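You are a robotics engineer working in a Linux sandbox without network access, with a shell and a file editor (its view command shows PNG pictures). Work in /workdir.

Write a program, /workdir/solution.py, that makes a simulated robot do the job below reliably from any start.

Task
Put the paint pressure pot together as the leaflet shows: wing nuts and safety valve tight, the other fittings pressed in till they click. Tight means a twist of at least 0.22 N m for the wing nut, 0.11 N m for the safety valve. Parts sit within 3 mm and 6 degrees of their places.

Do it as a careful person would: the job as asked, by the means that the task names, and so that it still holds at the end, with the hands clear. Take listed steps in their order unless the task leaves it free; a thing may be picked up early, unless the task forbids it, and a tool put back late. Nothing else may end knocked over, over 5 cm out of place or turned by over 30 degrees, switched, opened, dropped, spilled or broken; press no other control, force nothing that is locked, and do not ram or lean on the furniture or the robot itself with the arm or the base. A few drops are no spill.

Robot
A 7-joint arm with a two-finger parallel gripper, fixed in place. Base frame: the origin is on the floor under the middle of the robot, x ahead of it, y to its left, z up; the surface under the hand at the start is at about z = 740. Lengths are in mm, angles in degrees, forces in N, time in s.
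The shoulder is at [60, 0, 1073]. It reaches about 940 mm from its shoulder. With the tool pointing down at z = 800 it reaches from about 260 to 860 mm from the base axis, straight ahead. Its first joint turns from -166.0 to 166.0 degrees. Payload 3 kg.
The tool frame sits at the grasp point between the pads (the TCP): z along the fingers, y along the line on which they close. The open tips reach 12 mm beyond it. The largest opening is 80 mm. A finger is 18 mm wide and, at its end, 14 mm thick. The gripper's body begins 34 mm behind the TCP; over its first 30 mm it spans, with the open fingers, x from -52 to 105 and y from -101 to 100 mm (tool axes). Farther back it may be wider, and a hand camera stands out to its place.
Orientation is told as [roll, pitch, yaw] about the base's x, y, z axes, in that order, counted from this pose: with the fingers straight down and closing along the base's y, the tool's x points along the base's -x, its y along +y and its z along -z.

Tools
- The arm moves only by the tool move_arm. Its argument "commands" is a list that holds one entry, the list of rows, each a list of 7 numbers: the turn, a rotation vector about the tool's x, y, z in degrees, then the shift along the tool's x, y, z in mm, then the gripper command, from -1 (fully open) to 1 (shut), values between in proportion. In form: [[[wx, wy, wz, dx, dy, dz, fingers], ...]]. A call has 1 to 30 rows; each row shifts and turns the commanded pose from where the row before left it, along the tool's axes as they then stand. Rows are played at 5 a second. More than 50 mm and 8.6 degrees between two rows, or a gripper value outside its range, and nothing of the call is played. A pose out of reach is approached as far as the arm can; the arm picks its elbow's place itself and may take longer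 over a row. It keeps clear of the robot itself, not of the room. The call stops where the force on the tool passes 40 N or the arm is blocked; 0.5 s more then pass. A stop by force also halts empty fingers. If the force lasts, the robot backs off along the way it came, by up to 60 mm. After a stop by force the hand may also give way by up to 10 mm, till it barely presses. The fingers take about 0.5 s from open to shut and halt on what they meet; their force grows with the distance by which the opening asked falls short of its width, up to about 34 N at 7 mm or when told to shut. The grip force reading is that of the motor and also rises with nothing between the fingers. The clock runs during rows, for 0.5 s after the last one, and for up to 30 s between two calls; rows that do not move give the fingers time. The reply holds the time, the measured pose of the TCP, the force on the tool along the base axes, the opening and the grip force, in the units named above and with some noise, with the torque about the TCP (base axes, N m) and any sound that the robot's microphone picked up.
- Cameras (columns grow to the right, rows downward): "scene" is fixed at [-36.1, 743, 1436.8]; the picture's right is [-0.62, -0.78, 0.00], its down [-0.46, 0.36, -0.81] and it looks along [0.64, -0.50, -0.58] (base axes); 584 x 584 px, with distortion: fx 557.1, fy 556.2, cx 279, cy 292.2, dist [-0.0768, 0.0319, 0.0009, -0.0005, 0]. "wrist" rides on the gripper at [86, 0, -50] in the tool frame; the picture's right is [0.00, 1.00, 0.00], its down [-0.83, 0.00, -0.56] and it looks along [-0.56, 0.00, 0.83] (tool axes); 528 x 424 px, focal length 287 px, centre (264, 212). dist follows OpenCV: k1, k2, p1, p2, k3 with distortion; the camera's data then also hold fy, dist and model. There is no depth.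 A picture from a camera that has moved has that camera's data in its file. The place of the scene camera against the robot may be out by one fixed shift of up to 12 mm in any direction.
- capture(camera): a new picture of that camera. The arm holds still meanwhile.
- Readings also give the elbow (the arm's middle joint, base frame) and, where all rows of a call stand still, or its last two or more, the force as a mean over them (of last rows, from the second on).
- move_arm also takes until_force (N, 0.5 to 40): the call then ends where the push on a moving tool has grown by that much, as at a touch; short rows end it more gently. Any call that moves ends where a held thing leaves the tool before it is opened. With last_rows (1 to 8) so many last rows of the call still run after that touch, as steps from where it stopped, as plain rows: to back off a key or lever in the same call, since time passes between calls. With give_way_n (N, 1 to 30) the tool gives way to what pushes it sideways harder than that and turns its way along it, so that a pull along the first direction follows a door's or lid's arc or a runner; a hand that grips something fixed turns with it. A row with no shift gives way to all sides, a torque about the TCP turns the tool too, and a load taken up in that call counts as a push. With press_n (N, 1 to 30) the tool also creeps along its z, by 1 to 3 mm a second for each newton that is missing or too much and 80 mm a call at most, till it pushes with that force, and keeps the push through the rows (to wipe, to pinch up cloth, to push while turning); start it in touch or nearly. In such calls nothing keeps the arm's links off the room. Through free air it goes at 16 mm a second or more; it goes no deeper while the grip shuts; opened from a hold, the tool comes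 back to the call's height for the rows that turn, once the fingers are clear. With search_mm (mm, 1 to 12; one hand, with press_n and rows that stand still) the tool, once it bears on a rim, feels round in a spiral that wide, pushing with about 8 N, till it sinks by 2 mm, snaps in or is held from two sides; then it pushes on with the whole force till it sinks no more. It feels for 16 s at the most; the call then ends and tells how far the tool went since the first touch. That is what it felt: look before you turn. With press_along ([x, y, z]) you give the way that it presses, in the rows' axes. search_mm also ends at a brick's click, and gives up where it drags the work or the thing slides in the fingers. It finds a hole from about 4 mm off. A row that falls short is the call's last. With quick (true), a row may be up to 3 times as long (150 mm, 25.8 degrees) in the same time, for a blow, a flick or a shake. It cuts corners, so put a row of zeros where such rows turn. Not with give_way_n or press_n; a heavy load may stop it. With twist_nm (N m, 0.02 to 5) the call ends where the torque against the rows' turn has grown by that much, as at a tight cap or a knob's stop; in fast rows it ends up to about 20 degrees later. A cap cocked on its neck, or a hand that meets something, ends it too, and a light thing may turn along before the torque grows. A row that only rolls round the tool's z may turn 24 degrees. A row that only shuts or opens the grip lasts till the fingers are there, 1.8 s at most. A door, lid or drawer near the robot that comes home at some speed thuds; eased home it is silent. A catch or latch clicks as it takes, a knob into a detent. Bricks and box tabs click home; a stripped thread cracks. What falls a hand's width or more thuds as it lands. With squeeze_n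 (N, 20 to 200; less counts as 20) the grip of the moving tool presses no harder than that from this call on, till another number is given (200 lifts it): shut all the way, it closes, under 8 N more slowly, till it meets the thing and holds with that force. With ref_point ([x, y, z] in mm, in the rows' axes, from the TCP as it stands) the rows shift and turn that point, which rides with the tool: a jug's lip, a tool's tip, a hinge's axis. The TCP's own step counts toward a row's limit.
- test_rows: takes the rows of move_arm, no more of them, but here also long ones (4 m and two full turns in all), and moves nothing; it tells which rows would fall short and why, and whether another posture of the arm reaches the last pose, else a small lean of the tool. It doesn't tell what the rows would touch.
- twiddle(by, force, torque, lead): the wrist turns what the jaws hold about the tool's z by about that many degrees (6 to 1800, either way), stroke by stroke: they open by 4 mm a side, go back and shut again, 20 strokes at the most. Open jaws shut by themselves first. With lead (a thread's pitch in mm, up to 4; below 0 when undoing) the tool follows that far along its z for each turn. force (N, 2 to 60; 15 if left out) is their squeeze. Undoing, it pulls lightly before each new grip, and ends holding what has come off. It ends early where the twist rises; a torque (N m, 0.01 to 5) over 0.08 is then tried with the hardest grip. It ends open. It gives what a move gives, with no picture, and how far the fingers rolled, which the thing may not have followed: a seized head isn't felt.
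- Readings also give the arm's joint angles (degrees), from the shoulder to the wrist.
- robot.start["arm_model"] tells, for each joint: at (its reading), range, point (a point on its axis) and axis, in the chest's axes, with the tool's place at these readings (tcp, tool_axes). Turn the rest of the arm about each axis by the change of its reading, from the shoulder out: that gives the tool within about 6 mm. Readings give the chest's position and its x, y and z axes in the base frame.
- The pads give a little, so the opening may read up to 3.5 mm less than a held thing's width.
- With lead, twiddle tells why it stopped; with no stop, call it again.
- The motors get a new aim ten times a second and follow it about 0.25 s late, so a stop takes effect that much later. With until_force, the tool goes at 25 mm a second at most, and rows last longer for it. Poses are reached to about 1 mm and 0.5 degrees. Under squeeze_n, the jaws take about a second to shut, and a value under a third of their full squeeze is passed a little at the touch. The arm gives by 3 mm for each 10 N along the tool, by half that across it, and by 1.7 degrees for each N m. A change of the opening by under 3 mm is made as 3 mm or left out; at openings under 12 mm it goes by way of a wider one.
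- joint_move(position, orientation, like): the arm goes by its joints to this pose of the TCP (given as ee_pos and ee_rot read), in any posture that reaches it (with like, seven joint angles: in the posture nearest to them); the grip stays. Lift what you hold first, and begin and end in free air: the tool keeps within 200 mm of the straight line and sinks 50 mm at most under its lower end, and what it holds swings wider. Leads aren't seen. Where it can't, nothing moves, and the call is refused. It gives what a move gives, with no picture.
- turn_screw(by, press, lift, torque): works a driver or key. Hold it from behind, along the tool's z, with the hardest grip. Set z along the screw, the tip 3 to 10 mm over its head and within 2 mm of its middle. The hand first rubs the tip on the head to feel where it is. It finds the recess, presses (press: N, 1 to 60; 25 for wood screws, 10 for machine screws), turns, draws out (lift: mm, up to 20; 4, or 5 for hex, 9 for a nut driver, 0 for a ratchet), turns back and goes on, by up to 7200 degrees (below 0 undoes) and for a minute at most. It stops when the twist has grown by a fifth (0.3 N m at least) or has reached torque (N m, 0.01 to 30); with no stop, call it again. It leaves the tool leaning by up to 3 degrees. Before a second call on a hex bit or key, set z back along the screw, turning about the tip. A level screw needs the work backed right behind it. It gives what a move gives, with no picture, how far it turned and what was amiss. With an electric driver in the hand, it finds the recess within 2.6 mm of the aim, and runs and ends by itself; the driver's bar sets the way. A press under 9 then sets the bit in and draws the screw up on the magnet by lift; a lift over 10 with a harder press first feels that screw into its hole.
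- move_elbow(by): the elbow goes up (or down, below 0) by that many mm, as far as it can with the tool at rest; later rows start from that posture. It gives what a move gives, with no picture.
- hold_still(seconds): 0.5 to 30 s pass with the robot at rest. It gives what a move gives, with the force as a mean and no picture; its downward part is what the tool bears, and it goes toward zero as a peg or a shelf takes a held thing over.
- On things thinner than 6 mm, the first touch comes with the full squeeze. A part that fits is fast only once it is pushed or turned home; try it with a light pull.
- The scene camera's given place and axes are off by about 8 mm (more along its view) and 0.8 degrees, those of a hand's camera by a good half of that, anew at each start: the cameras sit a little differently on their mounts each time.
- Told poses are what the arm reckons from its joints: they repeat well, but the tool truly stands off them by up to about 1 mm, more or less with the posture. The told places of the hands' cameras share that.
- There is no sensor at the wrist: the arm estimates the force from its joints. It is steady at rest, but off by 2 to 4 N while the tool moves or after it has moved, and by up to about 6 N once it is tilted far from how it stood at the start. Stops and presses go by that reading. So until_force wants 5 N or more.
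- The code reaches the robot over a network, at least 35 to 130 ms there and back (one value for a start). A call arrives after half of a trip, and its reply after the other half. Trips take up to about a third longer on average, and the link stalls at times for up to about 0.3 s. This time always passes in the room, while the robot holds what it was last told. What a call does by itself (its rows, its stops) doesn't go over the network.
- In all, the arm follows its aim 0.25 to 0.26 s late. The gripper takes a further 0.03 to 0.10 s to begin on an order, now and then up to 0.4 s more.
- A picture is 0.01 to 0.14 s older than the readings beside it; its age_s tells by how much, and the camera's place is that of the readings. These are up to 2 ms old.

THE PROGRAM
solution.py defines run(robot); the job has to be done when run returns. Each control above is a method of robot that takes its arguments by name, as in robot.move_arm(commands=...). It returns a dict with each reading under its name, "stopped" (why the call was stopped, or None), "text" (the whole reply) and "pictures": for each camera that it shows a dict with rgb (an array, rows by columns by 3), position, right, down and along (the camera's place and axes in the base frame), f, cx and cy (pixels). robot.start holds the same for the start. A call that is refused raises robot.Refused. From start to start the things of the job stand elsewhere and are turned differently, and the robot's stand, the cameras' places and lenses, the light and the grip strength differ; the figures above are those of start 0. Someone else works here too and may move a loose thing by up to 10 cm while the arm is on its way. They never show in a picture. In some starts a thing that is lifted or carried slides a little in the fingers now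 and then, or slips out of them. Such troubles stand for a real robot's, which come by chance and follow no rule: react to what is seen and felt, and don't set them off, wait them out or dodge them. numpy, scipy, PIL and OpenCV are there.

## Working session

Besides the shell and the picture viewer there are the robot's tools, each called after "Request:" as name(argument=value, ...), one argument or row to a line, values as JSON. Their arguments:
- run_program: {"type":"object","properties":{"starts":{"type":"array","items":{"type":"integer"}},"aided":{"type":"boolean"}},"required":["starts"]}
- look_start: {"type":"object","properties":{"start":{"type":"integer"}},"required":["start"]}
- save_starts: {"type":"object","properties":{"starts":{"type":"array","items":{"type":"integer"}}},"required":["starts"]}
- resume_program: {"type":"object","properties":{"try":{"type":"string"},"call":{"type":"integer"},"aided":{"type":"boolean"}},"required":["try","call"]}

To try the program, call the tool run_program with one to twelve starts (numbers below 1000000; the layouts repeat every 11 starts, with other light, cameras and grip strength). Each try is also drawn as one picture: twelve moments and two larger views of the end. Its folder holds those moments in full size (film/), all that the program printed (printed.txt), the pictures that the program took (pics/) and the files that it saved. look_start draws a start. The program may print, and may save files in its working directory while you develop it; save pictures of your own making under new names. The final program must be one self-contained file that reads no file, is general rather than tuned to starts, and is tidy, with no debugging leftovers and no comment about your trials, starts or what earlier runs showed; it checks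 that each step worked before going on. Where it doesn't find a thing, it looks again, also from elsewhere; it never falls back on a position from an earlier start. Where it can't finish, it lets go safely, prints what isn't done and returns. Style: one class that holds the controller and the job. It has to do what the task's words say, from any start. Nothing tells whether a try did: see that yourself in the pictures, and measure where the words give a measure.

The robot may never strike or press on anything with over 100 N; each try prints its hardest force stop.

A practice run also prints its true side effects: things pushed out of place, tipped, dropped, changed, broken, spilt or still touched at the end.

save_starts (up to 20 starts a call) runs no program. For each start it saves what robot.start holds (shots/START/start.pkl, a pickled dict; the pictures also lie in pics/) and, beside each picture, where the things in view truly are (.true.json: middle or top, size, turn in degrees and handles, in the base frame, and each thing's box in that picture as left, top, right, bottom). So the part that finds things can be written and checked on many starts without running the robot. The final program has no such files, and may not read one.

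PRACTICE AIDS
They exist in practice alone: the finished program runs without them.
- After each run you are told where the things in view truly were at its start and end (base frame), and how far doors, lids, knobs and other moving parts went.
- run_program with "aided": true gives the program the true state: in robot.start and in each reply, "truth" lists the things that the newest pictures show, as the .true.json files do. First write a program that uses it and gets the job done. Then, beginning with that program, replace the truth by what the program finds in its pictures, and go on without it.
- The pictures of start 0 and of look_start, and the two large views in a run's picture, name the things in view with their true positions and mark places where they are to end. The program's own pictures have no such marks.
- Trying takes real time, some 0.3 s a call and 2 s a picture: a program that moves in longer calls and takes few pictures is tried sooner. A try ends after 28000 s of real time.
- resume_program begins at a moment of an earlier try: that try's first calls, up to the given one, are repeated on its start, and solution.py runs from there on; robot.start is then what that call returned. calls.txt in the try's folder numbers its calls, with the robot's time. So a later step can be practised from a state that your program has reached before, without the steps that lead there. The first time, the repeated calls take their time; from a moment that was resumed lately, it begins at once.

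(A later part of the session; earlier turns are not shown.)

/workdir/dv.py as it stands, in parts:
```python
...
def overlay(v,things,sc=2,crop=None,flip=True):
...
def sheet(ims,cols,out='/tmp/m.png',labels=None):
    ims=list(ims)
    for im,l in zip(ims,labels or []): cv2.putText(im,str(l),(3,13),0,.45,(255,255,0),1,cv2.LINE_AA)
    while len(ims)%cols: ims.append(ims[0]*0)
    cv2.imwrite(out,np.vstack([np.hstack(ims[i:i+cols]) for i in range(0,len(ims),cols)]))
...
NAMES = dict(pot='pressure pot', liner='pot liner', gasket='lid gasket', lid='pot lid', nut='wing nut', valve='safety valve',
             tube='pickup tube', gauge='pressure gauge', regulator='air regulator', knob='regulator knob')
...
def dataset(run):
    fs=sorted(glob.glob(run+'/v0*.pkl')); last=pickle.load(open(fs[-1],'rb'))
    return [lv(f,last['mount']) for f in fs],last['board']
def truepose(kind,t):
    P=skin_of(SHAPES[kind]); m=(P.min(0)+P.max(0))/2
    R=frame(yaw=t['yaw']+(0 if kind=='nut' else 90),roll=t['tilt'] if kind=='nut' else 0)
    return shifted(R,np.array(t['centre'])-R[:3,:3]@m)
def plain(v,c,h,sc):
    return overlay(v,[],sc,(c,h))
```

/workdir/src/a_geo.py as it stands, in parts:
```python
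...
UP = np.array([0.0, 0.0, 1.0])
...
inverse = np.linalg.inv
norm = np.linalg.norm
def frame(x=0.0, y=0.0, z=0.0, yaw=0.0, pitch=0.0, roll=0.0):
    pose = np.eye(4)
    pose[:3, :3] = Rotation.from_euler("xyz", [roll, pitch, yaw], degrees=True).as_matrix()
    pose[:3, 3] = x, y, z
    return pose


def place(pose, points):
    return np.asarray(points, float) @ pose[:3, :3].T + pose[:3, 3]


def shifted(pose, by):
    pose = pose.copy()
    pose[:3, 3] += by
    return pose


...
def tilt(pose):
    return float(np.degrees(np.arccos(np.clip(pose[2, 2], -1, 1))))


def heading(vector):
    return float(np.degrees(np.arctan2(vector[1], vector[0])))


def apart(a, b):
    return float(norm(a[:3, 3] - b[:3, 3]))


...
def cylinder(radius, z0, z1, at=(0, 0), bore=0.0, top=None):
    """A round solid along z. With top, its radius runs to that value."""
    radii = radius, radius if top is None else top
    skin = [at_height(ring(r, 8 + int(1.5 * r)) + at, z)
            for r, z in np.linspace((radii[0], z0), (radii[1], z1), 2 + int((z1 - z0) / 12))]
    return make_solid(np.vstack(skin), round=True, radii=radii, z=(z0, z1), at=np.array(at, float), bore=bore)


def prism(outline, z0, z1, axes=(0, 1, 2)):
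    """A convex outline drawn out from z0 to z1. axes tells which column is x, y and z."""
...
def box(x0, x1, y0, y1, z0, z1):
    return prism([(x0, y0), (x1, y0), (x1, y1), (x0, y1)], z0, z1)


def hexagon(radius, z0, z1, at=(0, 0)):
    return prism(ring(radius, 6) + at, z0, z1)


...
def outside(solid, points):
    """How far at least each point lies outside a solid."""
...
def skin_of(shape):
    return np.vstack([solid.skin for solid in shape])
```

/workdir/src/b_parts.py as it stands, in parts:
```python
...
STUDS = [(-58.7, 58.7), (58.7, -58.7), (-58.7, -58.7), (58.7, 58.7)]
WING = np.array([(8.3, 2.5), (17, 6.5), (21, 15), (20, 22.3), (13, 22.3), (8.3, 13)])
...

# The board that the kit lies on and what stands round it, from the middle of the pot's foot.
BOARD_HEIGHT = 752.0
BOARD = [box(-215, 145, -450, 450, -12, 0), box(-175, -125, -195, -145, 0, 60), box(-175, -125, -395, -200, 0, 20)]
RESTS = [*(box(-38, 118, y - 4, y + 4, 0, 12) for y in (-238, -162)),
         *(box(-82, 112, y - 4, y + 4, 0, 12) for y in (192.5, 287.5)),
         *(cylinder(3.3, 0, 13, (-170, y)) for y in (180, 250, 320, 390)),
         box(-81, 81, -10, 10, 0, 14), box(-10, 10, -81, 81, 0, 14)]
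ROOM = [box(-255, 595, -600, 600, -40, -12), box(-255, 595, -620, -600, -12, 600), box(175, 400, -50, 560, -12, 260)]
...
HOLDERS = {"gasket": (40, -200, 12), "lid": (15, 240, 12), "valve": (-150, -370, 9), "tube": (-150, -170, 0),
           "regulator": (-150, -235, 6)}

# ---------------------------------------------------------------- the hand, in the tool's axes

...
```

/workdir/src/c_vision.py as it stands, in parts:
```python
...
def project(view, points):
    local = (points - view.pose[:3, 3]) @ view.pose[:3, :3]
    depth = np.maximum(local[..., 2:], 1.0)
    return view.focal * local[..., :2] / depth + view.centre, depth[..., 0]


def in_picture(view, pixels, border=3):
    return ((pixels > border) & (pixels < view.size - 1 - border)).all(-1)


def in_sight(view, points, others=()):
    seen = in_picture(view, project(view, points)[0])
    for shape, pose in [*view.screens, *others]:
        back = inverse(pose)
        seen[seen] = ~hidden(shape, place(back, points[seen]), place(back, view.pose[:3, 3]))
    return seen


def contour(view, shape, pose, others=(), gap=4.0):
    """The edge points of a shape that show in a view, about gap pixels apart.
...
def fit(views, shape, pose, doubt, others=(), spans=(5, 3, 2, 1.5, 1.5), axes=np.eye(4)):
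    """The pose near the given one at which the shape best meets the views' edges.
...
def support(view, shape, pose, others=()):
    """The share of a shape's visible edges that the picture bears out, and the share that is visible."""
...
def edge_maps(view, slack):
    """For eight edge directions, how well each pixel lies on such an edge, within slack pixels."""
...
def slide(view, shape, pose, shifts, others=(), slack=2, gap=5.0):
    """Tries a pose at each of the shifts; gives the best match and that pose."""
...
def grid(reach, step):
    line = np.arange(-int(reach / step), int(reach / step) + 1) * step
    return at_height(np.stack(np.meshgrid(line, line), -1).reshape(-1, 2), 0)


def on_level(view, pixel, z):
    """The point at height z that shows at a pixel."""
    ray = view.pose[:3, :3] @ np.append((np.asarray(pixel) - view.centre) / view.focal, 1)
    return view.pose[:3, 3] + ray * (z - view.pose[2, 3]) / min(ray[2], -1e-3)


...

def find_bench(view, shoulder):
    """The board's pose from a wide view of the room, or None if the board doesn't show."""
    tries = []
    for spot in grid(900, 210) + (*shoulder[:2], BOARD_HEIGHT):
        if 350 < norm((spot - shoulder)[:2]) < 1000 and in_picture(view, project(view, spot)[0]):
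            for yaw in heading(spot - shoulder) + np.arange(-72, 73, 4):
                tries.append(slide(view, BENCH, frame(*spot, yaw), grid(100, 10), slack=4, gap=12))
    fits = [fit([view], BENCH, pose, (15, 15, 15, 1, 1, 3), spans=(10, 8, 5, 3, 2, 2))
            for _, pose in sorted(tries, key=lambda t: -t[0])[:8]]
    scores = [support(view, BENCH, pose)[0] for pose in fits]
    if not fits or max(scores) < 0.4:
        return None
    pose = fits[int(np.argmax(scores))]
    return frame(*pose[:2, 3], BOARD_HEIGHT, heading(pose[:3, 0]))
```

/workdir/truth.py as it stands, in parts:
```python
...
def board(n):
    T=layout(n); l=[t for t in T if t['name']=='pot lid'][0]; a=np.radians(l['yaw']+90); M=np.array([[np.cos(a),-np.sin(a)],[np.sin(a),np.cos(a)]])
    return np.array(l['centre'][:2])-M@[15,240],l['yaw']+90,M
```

```bash
cd /workdir; python3 - <<'E'
s=open('src/b_parts.py').read()
a=s.index('WING =');b=s.index('# The board that')
s=s[:a]+'''WING = np.array([(8.3, 2.4), (17.2, 6.9), (21.2, 15.2), (19.6, 22.1), (13, 22.2), (8.3, 13.2)])

SHAPES = {
    "pot": [cylinder(62.8, 0, 133, bore=59.8), cylinder(95, 125, 130, bore=62.6), cylinder(62, 0, 5),
            *(cylinder(3.9, 130, 157, at) for at in STUDS)],
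    "liner": [cylinder(56.4, 0, 122.3, bore=53.2)],
    "gasket": [cylinder(75.9, 0, 5, bore=64.5)],
    "lid": [cylinder(95.2, 0, 5.8), cylinder(14, 6, 35.6, bore=5.9), cylinder(10.8, 6, 23.4, (0, -50), bore=5),
            cylinder(11.6, 6, 17.6, (0, 45.8), bore=5.2), hexagon(10.4, 6, 18.3, (-50, 0)),
            cylinder(4.8, 18.2, 18.3, (-50, 0)), *(cylinder(4.2, 5.7, 5.8, at) for at in STUDS)],
    "nut": [cylinder(8.4, 0, 12.4, bore=4.1), *(prism(WING * (side, 1), -1.8, 1.8, (0, 2, 1)) for side in (1, -1))],
    "valve": [hexagon(12.4, 11, 24.8), cylinder(5, 2, 11), cylinder(7.8, 24.8, 39.6), cylinder(3, 39.6, 44.8),
              cylinder(5.8, 44.8, 47.8)],
    "tube": [cylinder(10.8, 134.7, 150.6), cylinder(4.7, 0, 134.7), cylinder(6.1, 150.6, 163.8),
             cylinder(6.5, 163.8, 171, top=5.4)],
    "gauge": [cylinder(20.8, 24.4, 41.7), cylinder(5, 0, 24.4), cylinder(18.2, 42.2, 42.3)],
    "regulator": [cylinder(18.1, 17.8, 40.2), cylinder(18.1, 40.2, 50.2, top=15), cylinder(6, 0, 17.8),
                  cylinder(5, 50.2, 59.2), cylinder(5, 59.2, 62.4, top=3)],
    "knob": [cylinder(15.6, 0, 20.2)],
}

'''+s[b:]
s=s.replace('RESTS = [*(box','STANDS = [*(box').replace('\n         *(box(-82','\n          *(box(-82').replace('\n         *(cylinder(3.3','\n          *(cylinder(3.3').replace('\n         box(-81','\n          box(-81')
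s=s.replace('''# ---------------------------------------------------------------- the hand''','''
def middle_of(kind):
    skin = skin_of(SHAPES[kind])
    return (skin.min(0) + skin.max(0)) / 2


def resting_poses(kind, lying):
    """The poses in which a part stands, or lies, on level ground, with its middle over the origin."""
    yaws = {"nut": range(0, 180, 15), "lid": range(0, 360, 10), "valve": (0, 20, 40)}.get(kind, (0,))
    turns = [frame(yaw=yaw, roll=90) for yaw in range(0, 360, 15)] if lying else [frame(yaw=yaw) for yaw in yaws]
    return [shifted(turn, (*-place(turn, middle_of(kind))[:2], -place(turn, skin_of(SHAPES[kind]))[:, 2].min()))
            for turn in turns]


def ground_under(board, points):
    """The height of the board or the table under each point; NaN beyond the table."""
    flat = place(inverse(board), points) * (1, 1, 0)
    on_board, on_table = outside(BOARD[0], flat) <= 0, outside(ROOM[0], flat - UP * 12) <= 0
    return board[2, 3] + np.where(on_board, 0, np.where(on_table, -12, np.nan))


# ---------------------------------------------------------------- the hand''')
open('src/b_parts.py','w').write(s)
s=open('src/d_arm.py').read().replace('RESTS','STANDS'); open('src/d_arm.py','w').write(s)
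s=open('src/c_vision.py').read()
a=s.index('def on_level');b=s.index('def find_bench')
s=s[:a]+'''def credit(views, shape, pose, others):
    """How well the views that show a shape bear it out, from 0 to 1; the nearer ones count more."""
    scores, visible = np.array([support(view, shape, pose, others) for view in views]).T
    weights = visible ** 2 / np.array([apart(view.pose, pose) for view in views]) ** 2
    return float(scores @ weights / weights.sum()) if visible.max() > 0.3 else 0.0


def search(views, kind, poses, board, centre, reach, others, count=8):
    """Looks for a part that rests in one of the poses within reach of a point. Gives (credit, pose), best first."""
    shape, height = SHAPES[kind], place(poses[0], middle_of(kind))[2]
    distance = min(norm(view.pose[:3, 3] - centre) for view in views)
    step = (6 if shape[0].size > 50 else 3.3) * np.clip(distance / 300, 0.6, 1)
    spots = grid(reach, step) + centre
    spots[:, 2] = ground_under(board, spots)
    spots = spots[np.isfinite(spots[:, 2]) & (place(inverse(board), spots)[:, 0] < 210)]
    ranges = [np.where(in_sight(view, spots + UP * height, others)
                       & in_picture(view, project(view, spots + UP * height)[0], 15),
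                       norm(spots - view.pose[:3, 3], axis=1), np.inf) for view in views]
    shown = np.isfinite(np.min(ranges, 0))
    spots, nearest = spots[shown], np.argmin(ranges, 0)[shown]
    tiles = np.column_stack([nearest, spots[:, :2] // (18 * step)]).astype(int)
    tries = []
    for tile in np.unique(tiles, axis=0):
        group = spots[(tiles == tile).all(1)]
        spot = group[norm(group - group.mean(0), axis=1).argmin()]
        tries.append(max((slide(views[tile[0]], shape, shifted(pose, spot), group - spot, slack=3) for pose in poses),
                         key=lambda found: found[0]))
    found = []
    for _, pose in sorted(tries, key=lambda found: -found[0])[:count]:
        near = [view for view in views if contour(view, shape, pose, others)[2] > 0.3] or views
        pose = fit(near, shape, pose, (5, 5, 2, 4, 4, 10), others, spans=(6, 4, 3))
        pose = fit(near, shape, pose, (5, 5, 5, 10, 10, 10), others, spans=(4, 3, 2, 1.5, 1.5))
        found.append((credit(near, shape, pose, others), pose))
    return sorted(found, key=lambda found: -found[0])


'''+s[b:]
open('src/c_vision.py','w').write(s)
E
cat > t7.py <<'E'
from dv import *
import time
for run in sorted(glob.glob('runs/019_*'))[int(sys.argv[1])::2]:
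    V,B=dataset(run); S=V[8:12]
    tr=[t for v in V[:12] for t in v.truth]
    oth=[(SHAPES['pot'],B)]
    B2=fit(S,BOARD,B,(2,2,.1,.01,.01,1),oth); out=[run[8:],'board d%s %.2f'%((B2-B)[:2,3].round(1),heading(B2[:3,0])-heading(B[:3,0]))]
    oth.append((BOARD+STANDS,B2))
    def err(kind,T):
        c=place(T,middle_of(kind)); return min([norm(c-t['centre']) for t in tr if t['name']==NAMES[kind]])
    for k,h in HOLDERS.items():
        T=fit(S,SHAPES[k],B2@frame(*h),(3,3,1,1,1,3),oth); out.append('%s %.2f/%.0f'%(k[:3],credit(S,SHAPES[k],T,oth),err(k,T))); oth.append((SHAPES[k],T))
    print(*out)
    for k,ly,n in (('liner',0,5),('gauge',0,6),('knob',0,6),('nut',1,14),('nut',0,5)):
        t0=time.time(); F=search(S,k,resting_poses(k,ly),B2,B2[:3,3],600,oth,n); G=[]
        for c,T in F:
            if all(norm(place(T,middle_of(k))-place(U,middle_of(k)))>15 for _,U in G): G.append((c,T))
        print('    ',k,'%.0fs'%(time.time()-t0),' '.join('%.2f/%.0f'%(c,err(k,T))+('(t%.0f)'%tilt(T) if err(k,T)<10 else '') for c,T in G[:7 if ly else 3]),flush=True)
        if k!='nut': oth.append((SHAPES[k],G[0][1]))
E
(python3 t7.py 0 > /tmp/a.txt 2>&1 &) ; python3 t7.py 1; sleep 25; cat /tmp/a.txt
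```

```text
_start1 board d[-0.  -0.5] 0.00 gas 0.83/2 lid 0.86/1 val 0.62/2 tub 0.67/1 reg 0.72/2
     liner 1s 0.88/2(t0) 0.24/271 0.24/564
     gauge 3s 0.86/2(t0) 0.29/139 0.28/197
     knob 3s 0.78/1(t26) 0.38/289 0.35/424
     nut 10s 0.64/3(t87) 0.61/2(t89) 0.61/2(t89) 0.58/2(t90) 0.42/282 0.31/275 0.30/351
     nut 6s 0.30/406 0.30/96 0.22/177
_start17 board d[-0.1  0.2] -0.10 gas 0.79/1 lid 0.82/1 val 0.58/2 tub 0.62/1 reg 0.66/1
     liner 1s 0.76/1(t0) 0.22/693 0.14/114
     gauge 2s 0.85/1(t1) 0.41/453 0.39/437
     knob 2s 0.76/1(t1) 0.34/333 0.31/323
     nut 9s 0.80/1(t88) 0.69/1(t94) 0.55/1(t88) 0.32/382 0.29/369 0.27/497 0.23/452
     nut 6s 0.61/1(t0) 0.28/554 0.25/425
_start2 board d[-0.  -0.3] -0.20 gas 0.73/1 lid 0.71/1 val 0.45/2 tub 0.55/1 reg 0.59/1
     liner 1s 0.71/2(t1) 0.24/496 0.16/590
     gauge 3s 0.78/2(t2) 0.28/273 0.22/434
     knob 2s 0.79/2(t3) 0.42/369 0.35/358
     nut 10s 0.60/1(t89) 0.55/1(t85) 0.55/2(t89) 0.50/2(t80) 0.29/16 0.27/494 0.25/552
     nut 5s 0.54/839 0.53/686 0.31/621
_start4 board d[ 0.3 -0.6] -0.04 gas 0.71/1 lid 0.71/1 val 0.45/2 tub 0.59/1 reg 0.56/1
     liner 1s 0.71/3(t1) 0.23/668 0.21/770
     gauge 2s 0.69/2(t3) 0.37/699 0.34/883
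     knob 2s 0.82/2(t2) 0.47/482 0.39/431
     nut 10s 0.61/2(t88) 0.59/2(t92) 0.54/2(t89) 0.51/2(t92) 0.36/330 0.33/395 0.25/296
     nut 6s 0.66/520 0.60/482 0.57/509
_start7 board d[0.3 0.5] -0.18 gas 0.72/1 lid 0.74/1 val 0.49/1 tub 0.54/1 reg 0.58/0
     liner 1s 0.72/2(t1) 0.18/331 0.15/762
     gauge 3s 0.69/1(t3) 0.23/327 0.23/563
     knob 2s 0.80/1(t1) 0.30/199 0.27/245
     nut 9s 0.55/2(t85) 0.51/1(t84) 0.51/2(t94) 0.35/331 0.24/337 0.24/610 0.22/380
     nut 5s 0.57/489 0.57/571 0.39/2(t20)
_start0 board d[0.  0.3] -0.03 gas 0.84/2 lid 0.83/2 val 0.61/2 tub 0.65/2 reg 0.70/2
     liner 1s 0.84/2(t0) 0.21/242 0.16/188
     gauge 3s 0.86/2(t0) 0.35/197 0.32/209
     knob 3s 0.91/2(t2) 0.40/111 0.36/516
     nut 11s 0.77/2(t91) 0.67/3(t90) 0.62/2(t91) 0.62/2(t89) 0.38/597 0.29/531 0.29/476
     nut 6s 0.35/605 0.24/494 0.08/670
_start10 board d[-0.   0.2] -0.06 gas 0.80/2 lid 0.81/2 val 0.52/2 tub 0.61/2 reg 0.66/2
     liner 1s 0.81/2(t0) 0.20/257 0.15/707
     gauge 2s 0.76/3(t2) 0.41/653 0.23/182
     knob 2s 0.88/2(t0) 0.42/455 0.33/239
     nut 10s 0.67/2(t88) 0.61/2(t89) 0.60/2(t88) 0.55/2(t90) 0.37/308 0.30/369 0.28/372
     nut 6s 0.61/601 0.56/257 0.55/517
_start19 board d[-0.  0.] -0.05 gas 0.82/2 lid 0.86/2 val 0.62/2 tub 0.69/2 reg 0.69/2
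     liner 1s 0.80/3(t11) 0.22/333 0.14/239
     gauge 2s 0.84/2(t1) 0.41/214 0.28/97
     knob 2s 0.85/2(t2) 0.29/293 0.27/242
     nut 10s 0.66/1(t91) 0.64/1(t91) 0.61/2(t89) 0.54/2(t90) 0.41/307 0.37/206 0.32/286
     nut 6s 0.61/490 0.58/239 0.34/277
_start3 board d[-0.1 -0.5] -0.02 gas 0.77/2 lid 0.78/2 val 0.52/3 tub 0.60/2 reg 0.62/2
     liner 1s 0.72/3(t1) 0.20/284 0.17/620
     gauge 3s 0.78/2(t1) 0.41/633 0.23/640
     knob 2s 0.90/2(t0) 0.28/189 0.22/62
     nut 11s 0.63/2(t93) 0.56/2(t87) 0.56/1(t86) 0.53/2(t90) 0.32/330 0.30/456 0.27/401
     nut 6s 0.60/634 0.39/2(t18) 0.32/463
_start5 board d[-0.3  0.5] -0.13 gas 0.82/2 lid 0.83/1 val 0.56/1 tub 0.64/1 reg 0.67/2
     liner 1s 0.78/4(t1) 0.25/371 0.22/298
     gauge 2s 0.82/2(t2) 0.35/102 0.23/744
     knob 2s 0.73/2(t0) 0.39/279 0.25/524
     nut 9s 0.61/2(t91) 0.60/1(t90) 0.57/2(t89) 0.55/422 0.54/2(t90) 0.39/291 0.36/351
     nut 5s 0.57/577 0.35/396 0.20/324
_start9 board d[ 0.4 -0.3] 0.02 gas 0.82/2 lid 0.82/2 val 0.61/2 tub 0.67/1 reg 0.70/1
     liner 1s 0.81/4(t10) 0.33/658 0.29/832
     gauge 3s 0.85/1(t1) 0.41/624 0.35/777
     knob 2s 0.91/2(t0) 0.39/358 0.31/395
     nut 9s 0.68/1(t92) 0.64/2(t83) 0.61/2(t91) 0.58/1(t90) 0.37/316 0.37/350 0.36/490
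     nut 5s 0.39/495 0.38/365 0.24/384
```

```bash
cd /workdir; cat > t8.py <<'E'
from dv import *
ims=[];lab=[]
for run,ly,n in (('7',1,8),('4',0,3),('5',1,5),('10',0,2)):
    V,B=dataset('runs/019_start'+run); S=V[8:12]
    tr=[t for v in V[:12] for t in v.truth]
    oth=[(SHAPES['pot'],B),(BOARD+STANDS,B)]+[(SHAPES[k],B@frame(*h)) for k,h in HOLDERS.items()]
    for k in('liner','gauge','knob'): oth.append((SHAPES[k],truepose(k,[t for t in tr if t['name']==NAMES[k]][0])))
    F=search(S,'nut',resting_poses('nut',ly),B,B[:3,3],600,oth,14)[:n]
    if run=='7': F=F[3:6]+[(0,truepose('nut',[t for t in tr if 'wing' in t['name'] and t['centre'][2]<755][0]))]
    if run=='5': F=F[3:5]
    for c,T in F:
        v=max(S,key=lambda v:support(v,SHAPES['nut'],T,oth)[1]/apart(v.pose,T))
        ims+=[plain(v,T[:3,3],150,4),overlay(v,[(SHAPES['nut'],T)],4,(T[:3,3],150))]; lab+=['%s %.2f %s'%(run,c,place(inverse(B),T[:3,3]).round()),'%.2f %.2f'%support(v,SHAPES['nut'],T,oth)]
sheet(ims,6,labels=lab)
E
python3 t8.py
```

```text
(no output)
```

View /tmp/m.png

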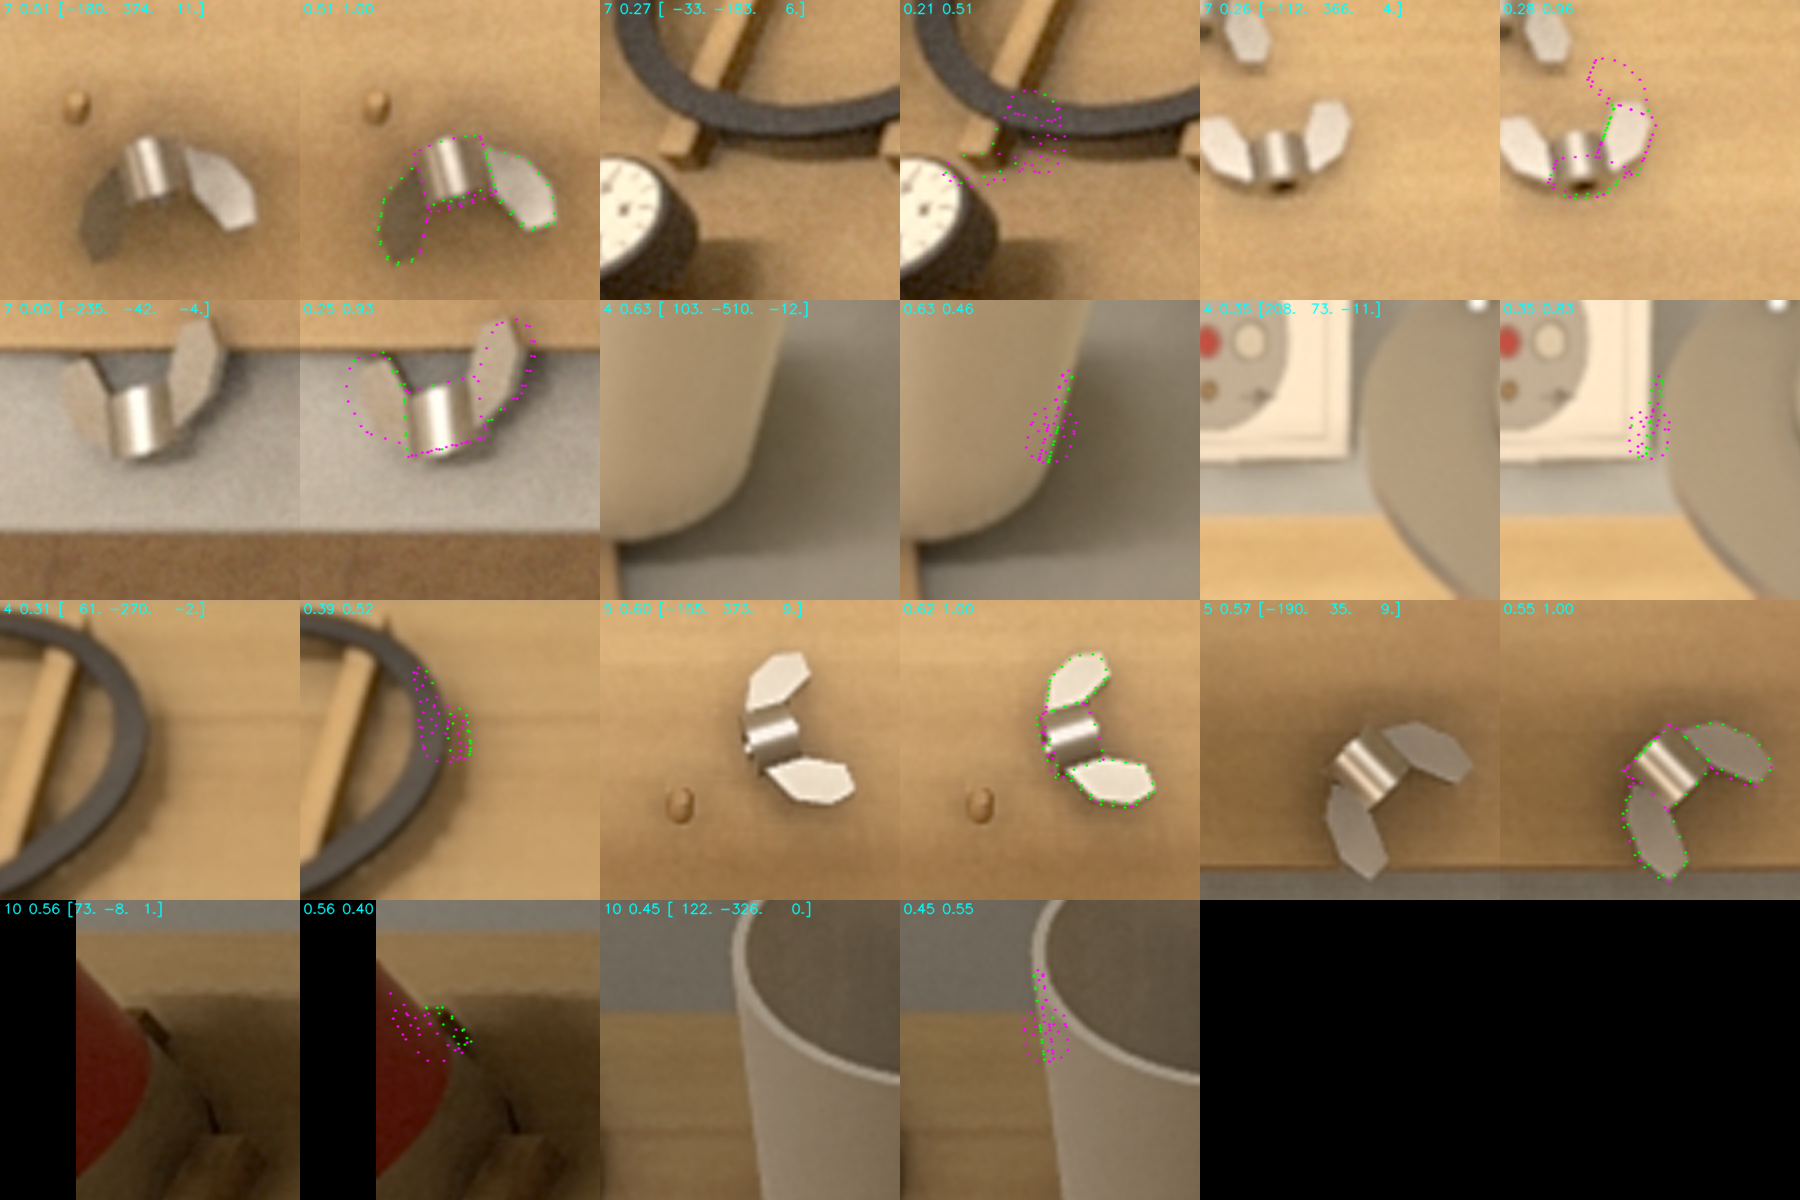

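```bash
cd /workdir; python3 - <<'E'
s=open('src/b_parts.py').read()
s=s.replace('''    turns = [frame(yaw=yaw, roll=90) for yaw in range(0, 360, 15)] if lying else [frame(yaw=yaw) for yaw in yaws]
''','''    turns = [frame(yaw=yaw) for yaw in yaws]
    if lying:
        turns = [frame(yaw=yaw, roll=90) @ frame(yaw=roll)
                 for yaw in range(0, 360, 15) for roll in ((0, -25, 25) if kind == "nut" else (0,))]
''')
open('src/b_parts.py','w').write(s)
s=open('src/c_vision.py').read()
a=s.index('def search');b=s.index('def find_bench')
s=s[:a]+'''def without(view, others):
    """A copy of a view with the edges of known things wiped out."""
    keep = np.ones(view.dx.shape[:2], np.uint8)
    for shape, pose in others:
        for pixel in project(view, contour(view, shape, pose, others, gap=2.0)[0])[0]:
            cv2.circle(keep, pixel.round().astype(int).tolist(), 2, 0, -1)
    return Record(**{**vars(view), "dx": view.dx * keep[..., None], "dy": view.dy * keep[..., None], "maps": {}})


def busy_ranges(view, points, size, others):
    """How far from the camera each point is; infinite where it is hidden or nothing shows round it."""
    pixels, depth = project(view, points)
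    shown = in_sight(view, points, others) & in_picture(view, pixels, 12)
    if shown.any():
        window = int(2 * size * view.focal / np.median(depth[shown])) + 1
        busy = cv2.blur(edge_maps(view, 3).max(0), (window, window)) * window
        shown[shown] = busy[tuple(pixels[shown].astype(int).T[::-1])] > 3
    return np.where(shown, norm(points - view.pose[:3, 3], axis=1), np.inf)


def search(views, kind, poses, board, centre, reach, others, count=8):
    """Looks for a part that rests in one of the poses within reach of a point. Gives (credit, pose), best first."""
    shape, middle = SHAPES[kind], place(poses[0], middle_of(kind))
    size = norm(skin_of(shape) - middle_of(kind), axis=1).max()
    step = (6 if size > 50 else 3.3) * np.clip(min(norm(view.pose[:3, 3] - centre) for view in views) / 300, 0.6, 1)
    spots = grid(reach, step) + centre
    spots[:, 2] = ground_under(board, spots)
    spots = spots[np.isfinite(spots[:, 2]) & (place(inverse(board), spots)[:, 0] < 200)]
    bare = [without(view, others) for view in views]
    ranges = np.array([busy_ranges(view, spots + middle, size, others) for view in bare])
    shown = np.isfinite(ranges.min(0))
    tiles = np.column_stack([ranges.argmin(0), spots[:, :2] // (16 * step)]).astype(int)[shown]
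    tries = []
    for tile in np.unique(tiles, axis=0):
        group = spots[shown][(tiles == tile).all(1)]
        spot = group[norm(group - group.mean(0), axis=1).argmin()]
        tries += sorted((slide(bare[tile[0]], shape, shifted(pose, spot), group - spot, slack=3) for pose in poses),
                        key=lambda found: -found[0])[:2]
    found = []
    for _, pose in sorted(tries, key=lambda found: -found[0])[:count]:
        near = [view for view in views if contour(view, shape, pose, others)[2] > 0.3] or views
        pose = fit(near, shape, pose, (5, 5, 2, 4, 4, 10), others, spans=(6, 4, 3))
        pose = fit(near, shape, pose, (5, 5, 5, 10, 10, 10), others, spans=(4, 3, 2, 1.5, 1.5))
        visible = max(contour(view, shape, pose, others)[2] for view in near)
        found.append((credit(near, shape, pose, others) * min(1, visible / 0.8), pose))
    return sorted(found, key=lambda found: -found[0])


'''+s[b:]
open('src/c_vision.py','w').write(s)
E
sed -i "s/('nut',1,14),('nut',0,5)/('nut',1,24),('nut',0,8)/; s/    print(\*out)/    print(out[0],end=' ')/; s/print('    ',k,'%.0fs'/print('  ',k[:3],'%.0fs'/; s/G\[:7 if ly else 3\]),flush=True)/G[:6 if ly else 2]),flush=True,end='\\\\n' if k=='nut' and not ly else '')/; s/oth.append((BOARD+STANDS,B2))/oth.append((BOARD+STANDS+ROOM[:1],B2))/" t7.py
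(python3 t7.py 0 > /tmp/a.txt 2>&1 &) ; python3 t7.py 1; sleep 30; cat /tmp/a.txt
```

```text
_start1    lin 2s 0.88/2(t0) 0.23/564   gau 3s 0.86/2(t0) 0.28/197   kno 2s 0.47/6(t14) 0.35/424   nut 24s 0.64/3(t87) 0.61/2(t89) 0.61/2(t89) 0.58/2(t90) 0.37/264 0.37/363   nut 6s 0.32/6(t14) 0.27/323
_start17    lin 2s 0.76/1(t0) 0.20/493   gau 3s 0.85/1(t1) 0.42/445   kno 3s 0.76/1(t1) 0.37/83   nut 23s 0.80/1(t88) 0.69/2(t97) 0.56/1(t89) 0.41/377 0.39/348 0.34/395   nut 6s 0.61/1(t0) 0.28/3(t5)
_start2    lin 2s 0.72/1(t0) 0.22/496   gau 3s 0.78/2(t2) 0.24/216   kno 2s 0.79/2(t3) 0.38/369   nut 23s 0.60/1(t89) 0.55/1(t85) 0.55/2(t89) 0.52/2(t80) 0.31/560 0.27/419   nut 6s 0.29/2(t8) 0.24/522
_start4    lin 2s 0.71/3(t1) 0.18/608   gau 3s 0.69/2(t3) 0.39/693   kno 3s 0.82/2(t2) 0.42/473   nut 24s 0.61/2(t88) 0.59/2(t92) 0.54/2(t89) 0.51/2(t92) 0.47/275 0.46/382   nut 6s 0.29/6(t10) 0.25/252
_start7    lin 1s 0.73/2(t1) 0.23/561   gau 3s 0.69/1(t3) 0.23/327   kno 3s 0.81/1(t1) 0.30/199   nut 24s 0.55/2(t85) 0.53/1(t84) 0.51/2(t91) 0.51/2(t94) 0.36/16 0.33/307   nut 6s 0.42/364 0.39/2(t22)
_start0    lin 2s 0.84/2(t0) 0.27/491   gau 3s 0.86/2(t0) 0.35/197   kno 3s 0.91/2(t2) 0.36/516   nut 23s 0.77/2(t90) 0.67/3(t90) 0.62/2(t91) 0.62/2(t89) 0.47/551 0.34/393   nut 6s 0.29/502 0.28/3(t6)
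_start10    lin 2s 0.81/2(t0) 0.15/165   gau 3s 0.76/3(t2) 0.42/650   kno 3s 0.88/2(t0) 0.40/455   nut 25s 0.70/3(t85) 0.61/2(t89) 0.60/2(t88) 0.55/2(t90) 0.41/364 0.29/374   nut 6s 0.32/3(t5) 0.22/344
_start19    lin 2s 0.80/3(t11) 0.25/573   gau 3s 0.84/2(t1) 0.25/117   kno 2s 0.85/2(t2) 0.34/269   nut 23s 0.66/1(t91) 0.64/1(t91) 0.61/2(t89) 0.54/2(t90) 0.39/307 0.36/237   nut 7s 0.37/193 0.27/11
_start3    lin 2s 0.72/3(t1) 0.23/504   gau 3s 0.78/2(t1) 0.23/716   kno 3s 0.90/2(t0) 0.24/189   nut 24s 0.63/2(t92) 0.55/1(t86) 0.55/2(t87) 0.53/2(t90) 0.33/318 0.31/416   nut 6s 0.39/2(t18) 0.31/4(t21)
_start5    lin 2s 0.77/4(t1) 0.22/468   gau 3s 0.82/2(t2) 0.24/223   kno 3s 0.73/2(t0) 0.25/523   nut 23s 0.61/2(t91) 0.60/1(t90) 0.58/2(t89) 0.54/2(t90) 0.47/397 0.40/428   nut 6s 0.34/323 0.33/433
_start9    lin 1s 0.77/4(t10) 0.27/655   gau 3s 0.85/1(t1) 0.39/617   kno 3s 0.91/2(t0) 0.35/393
```

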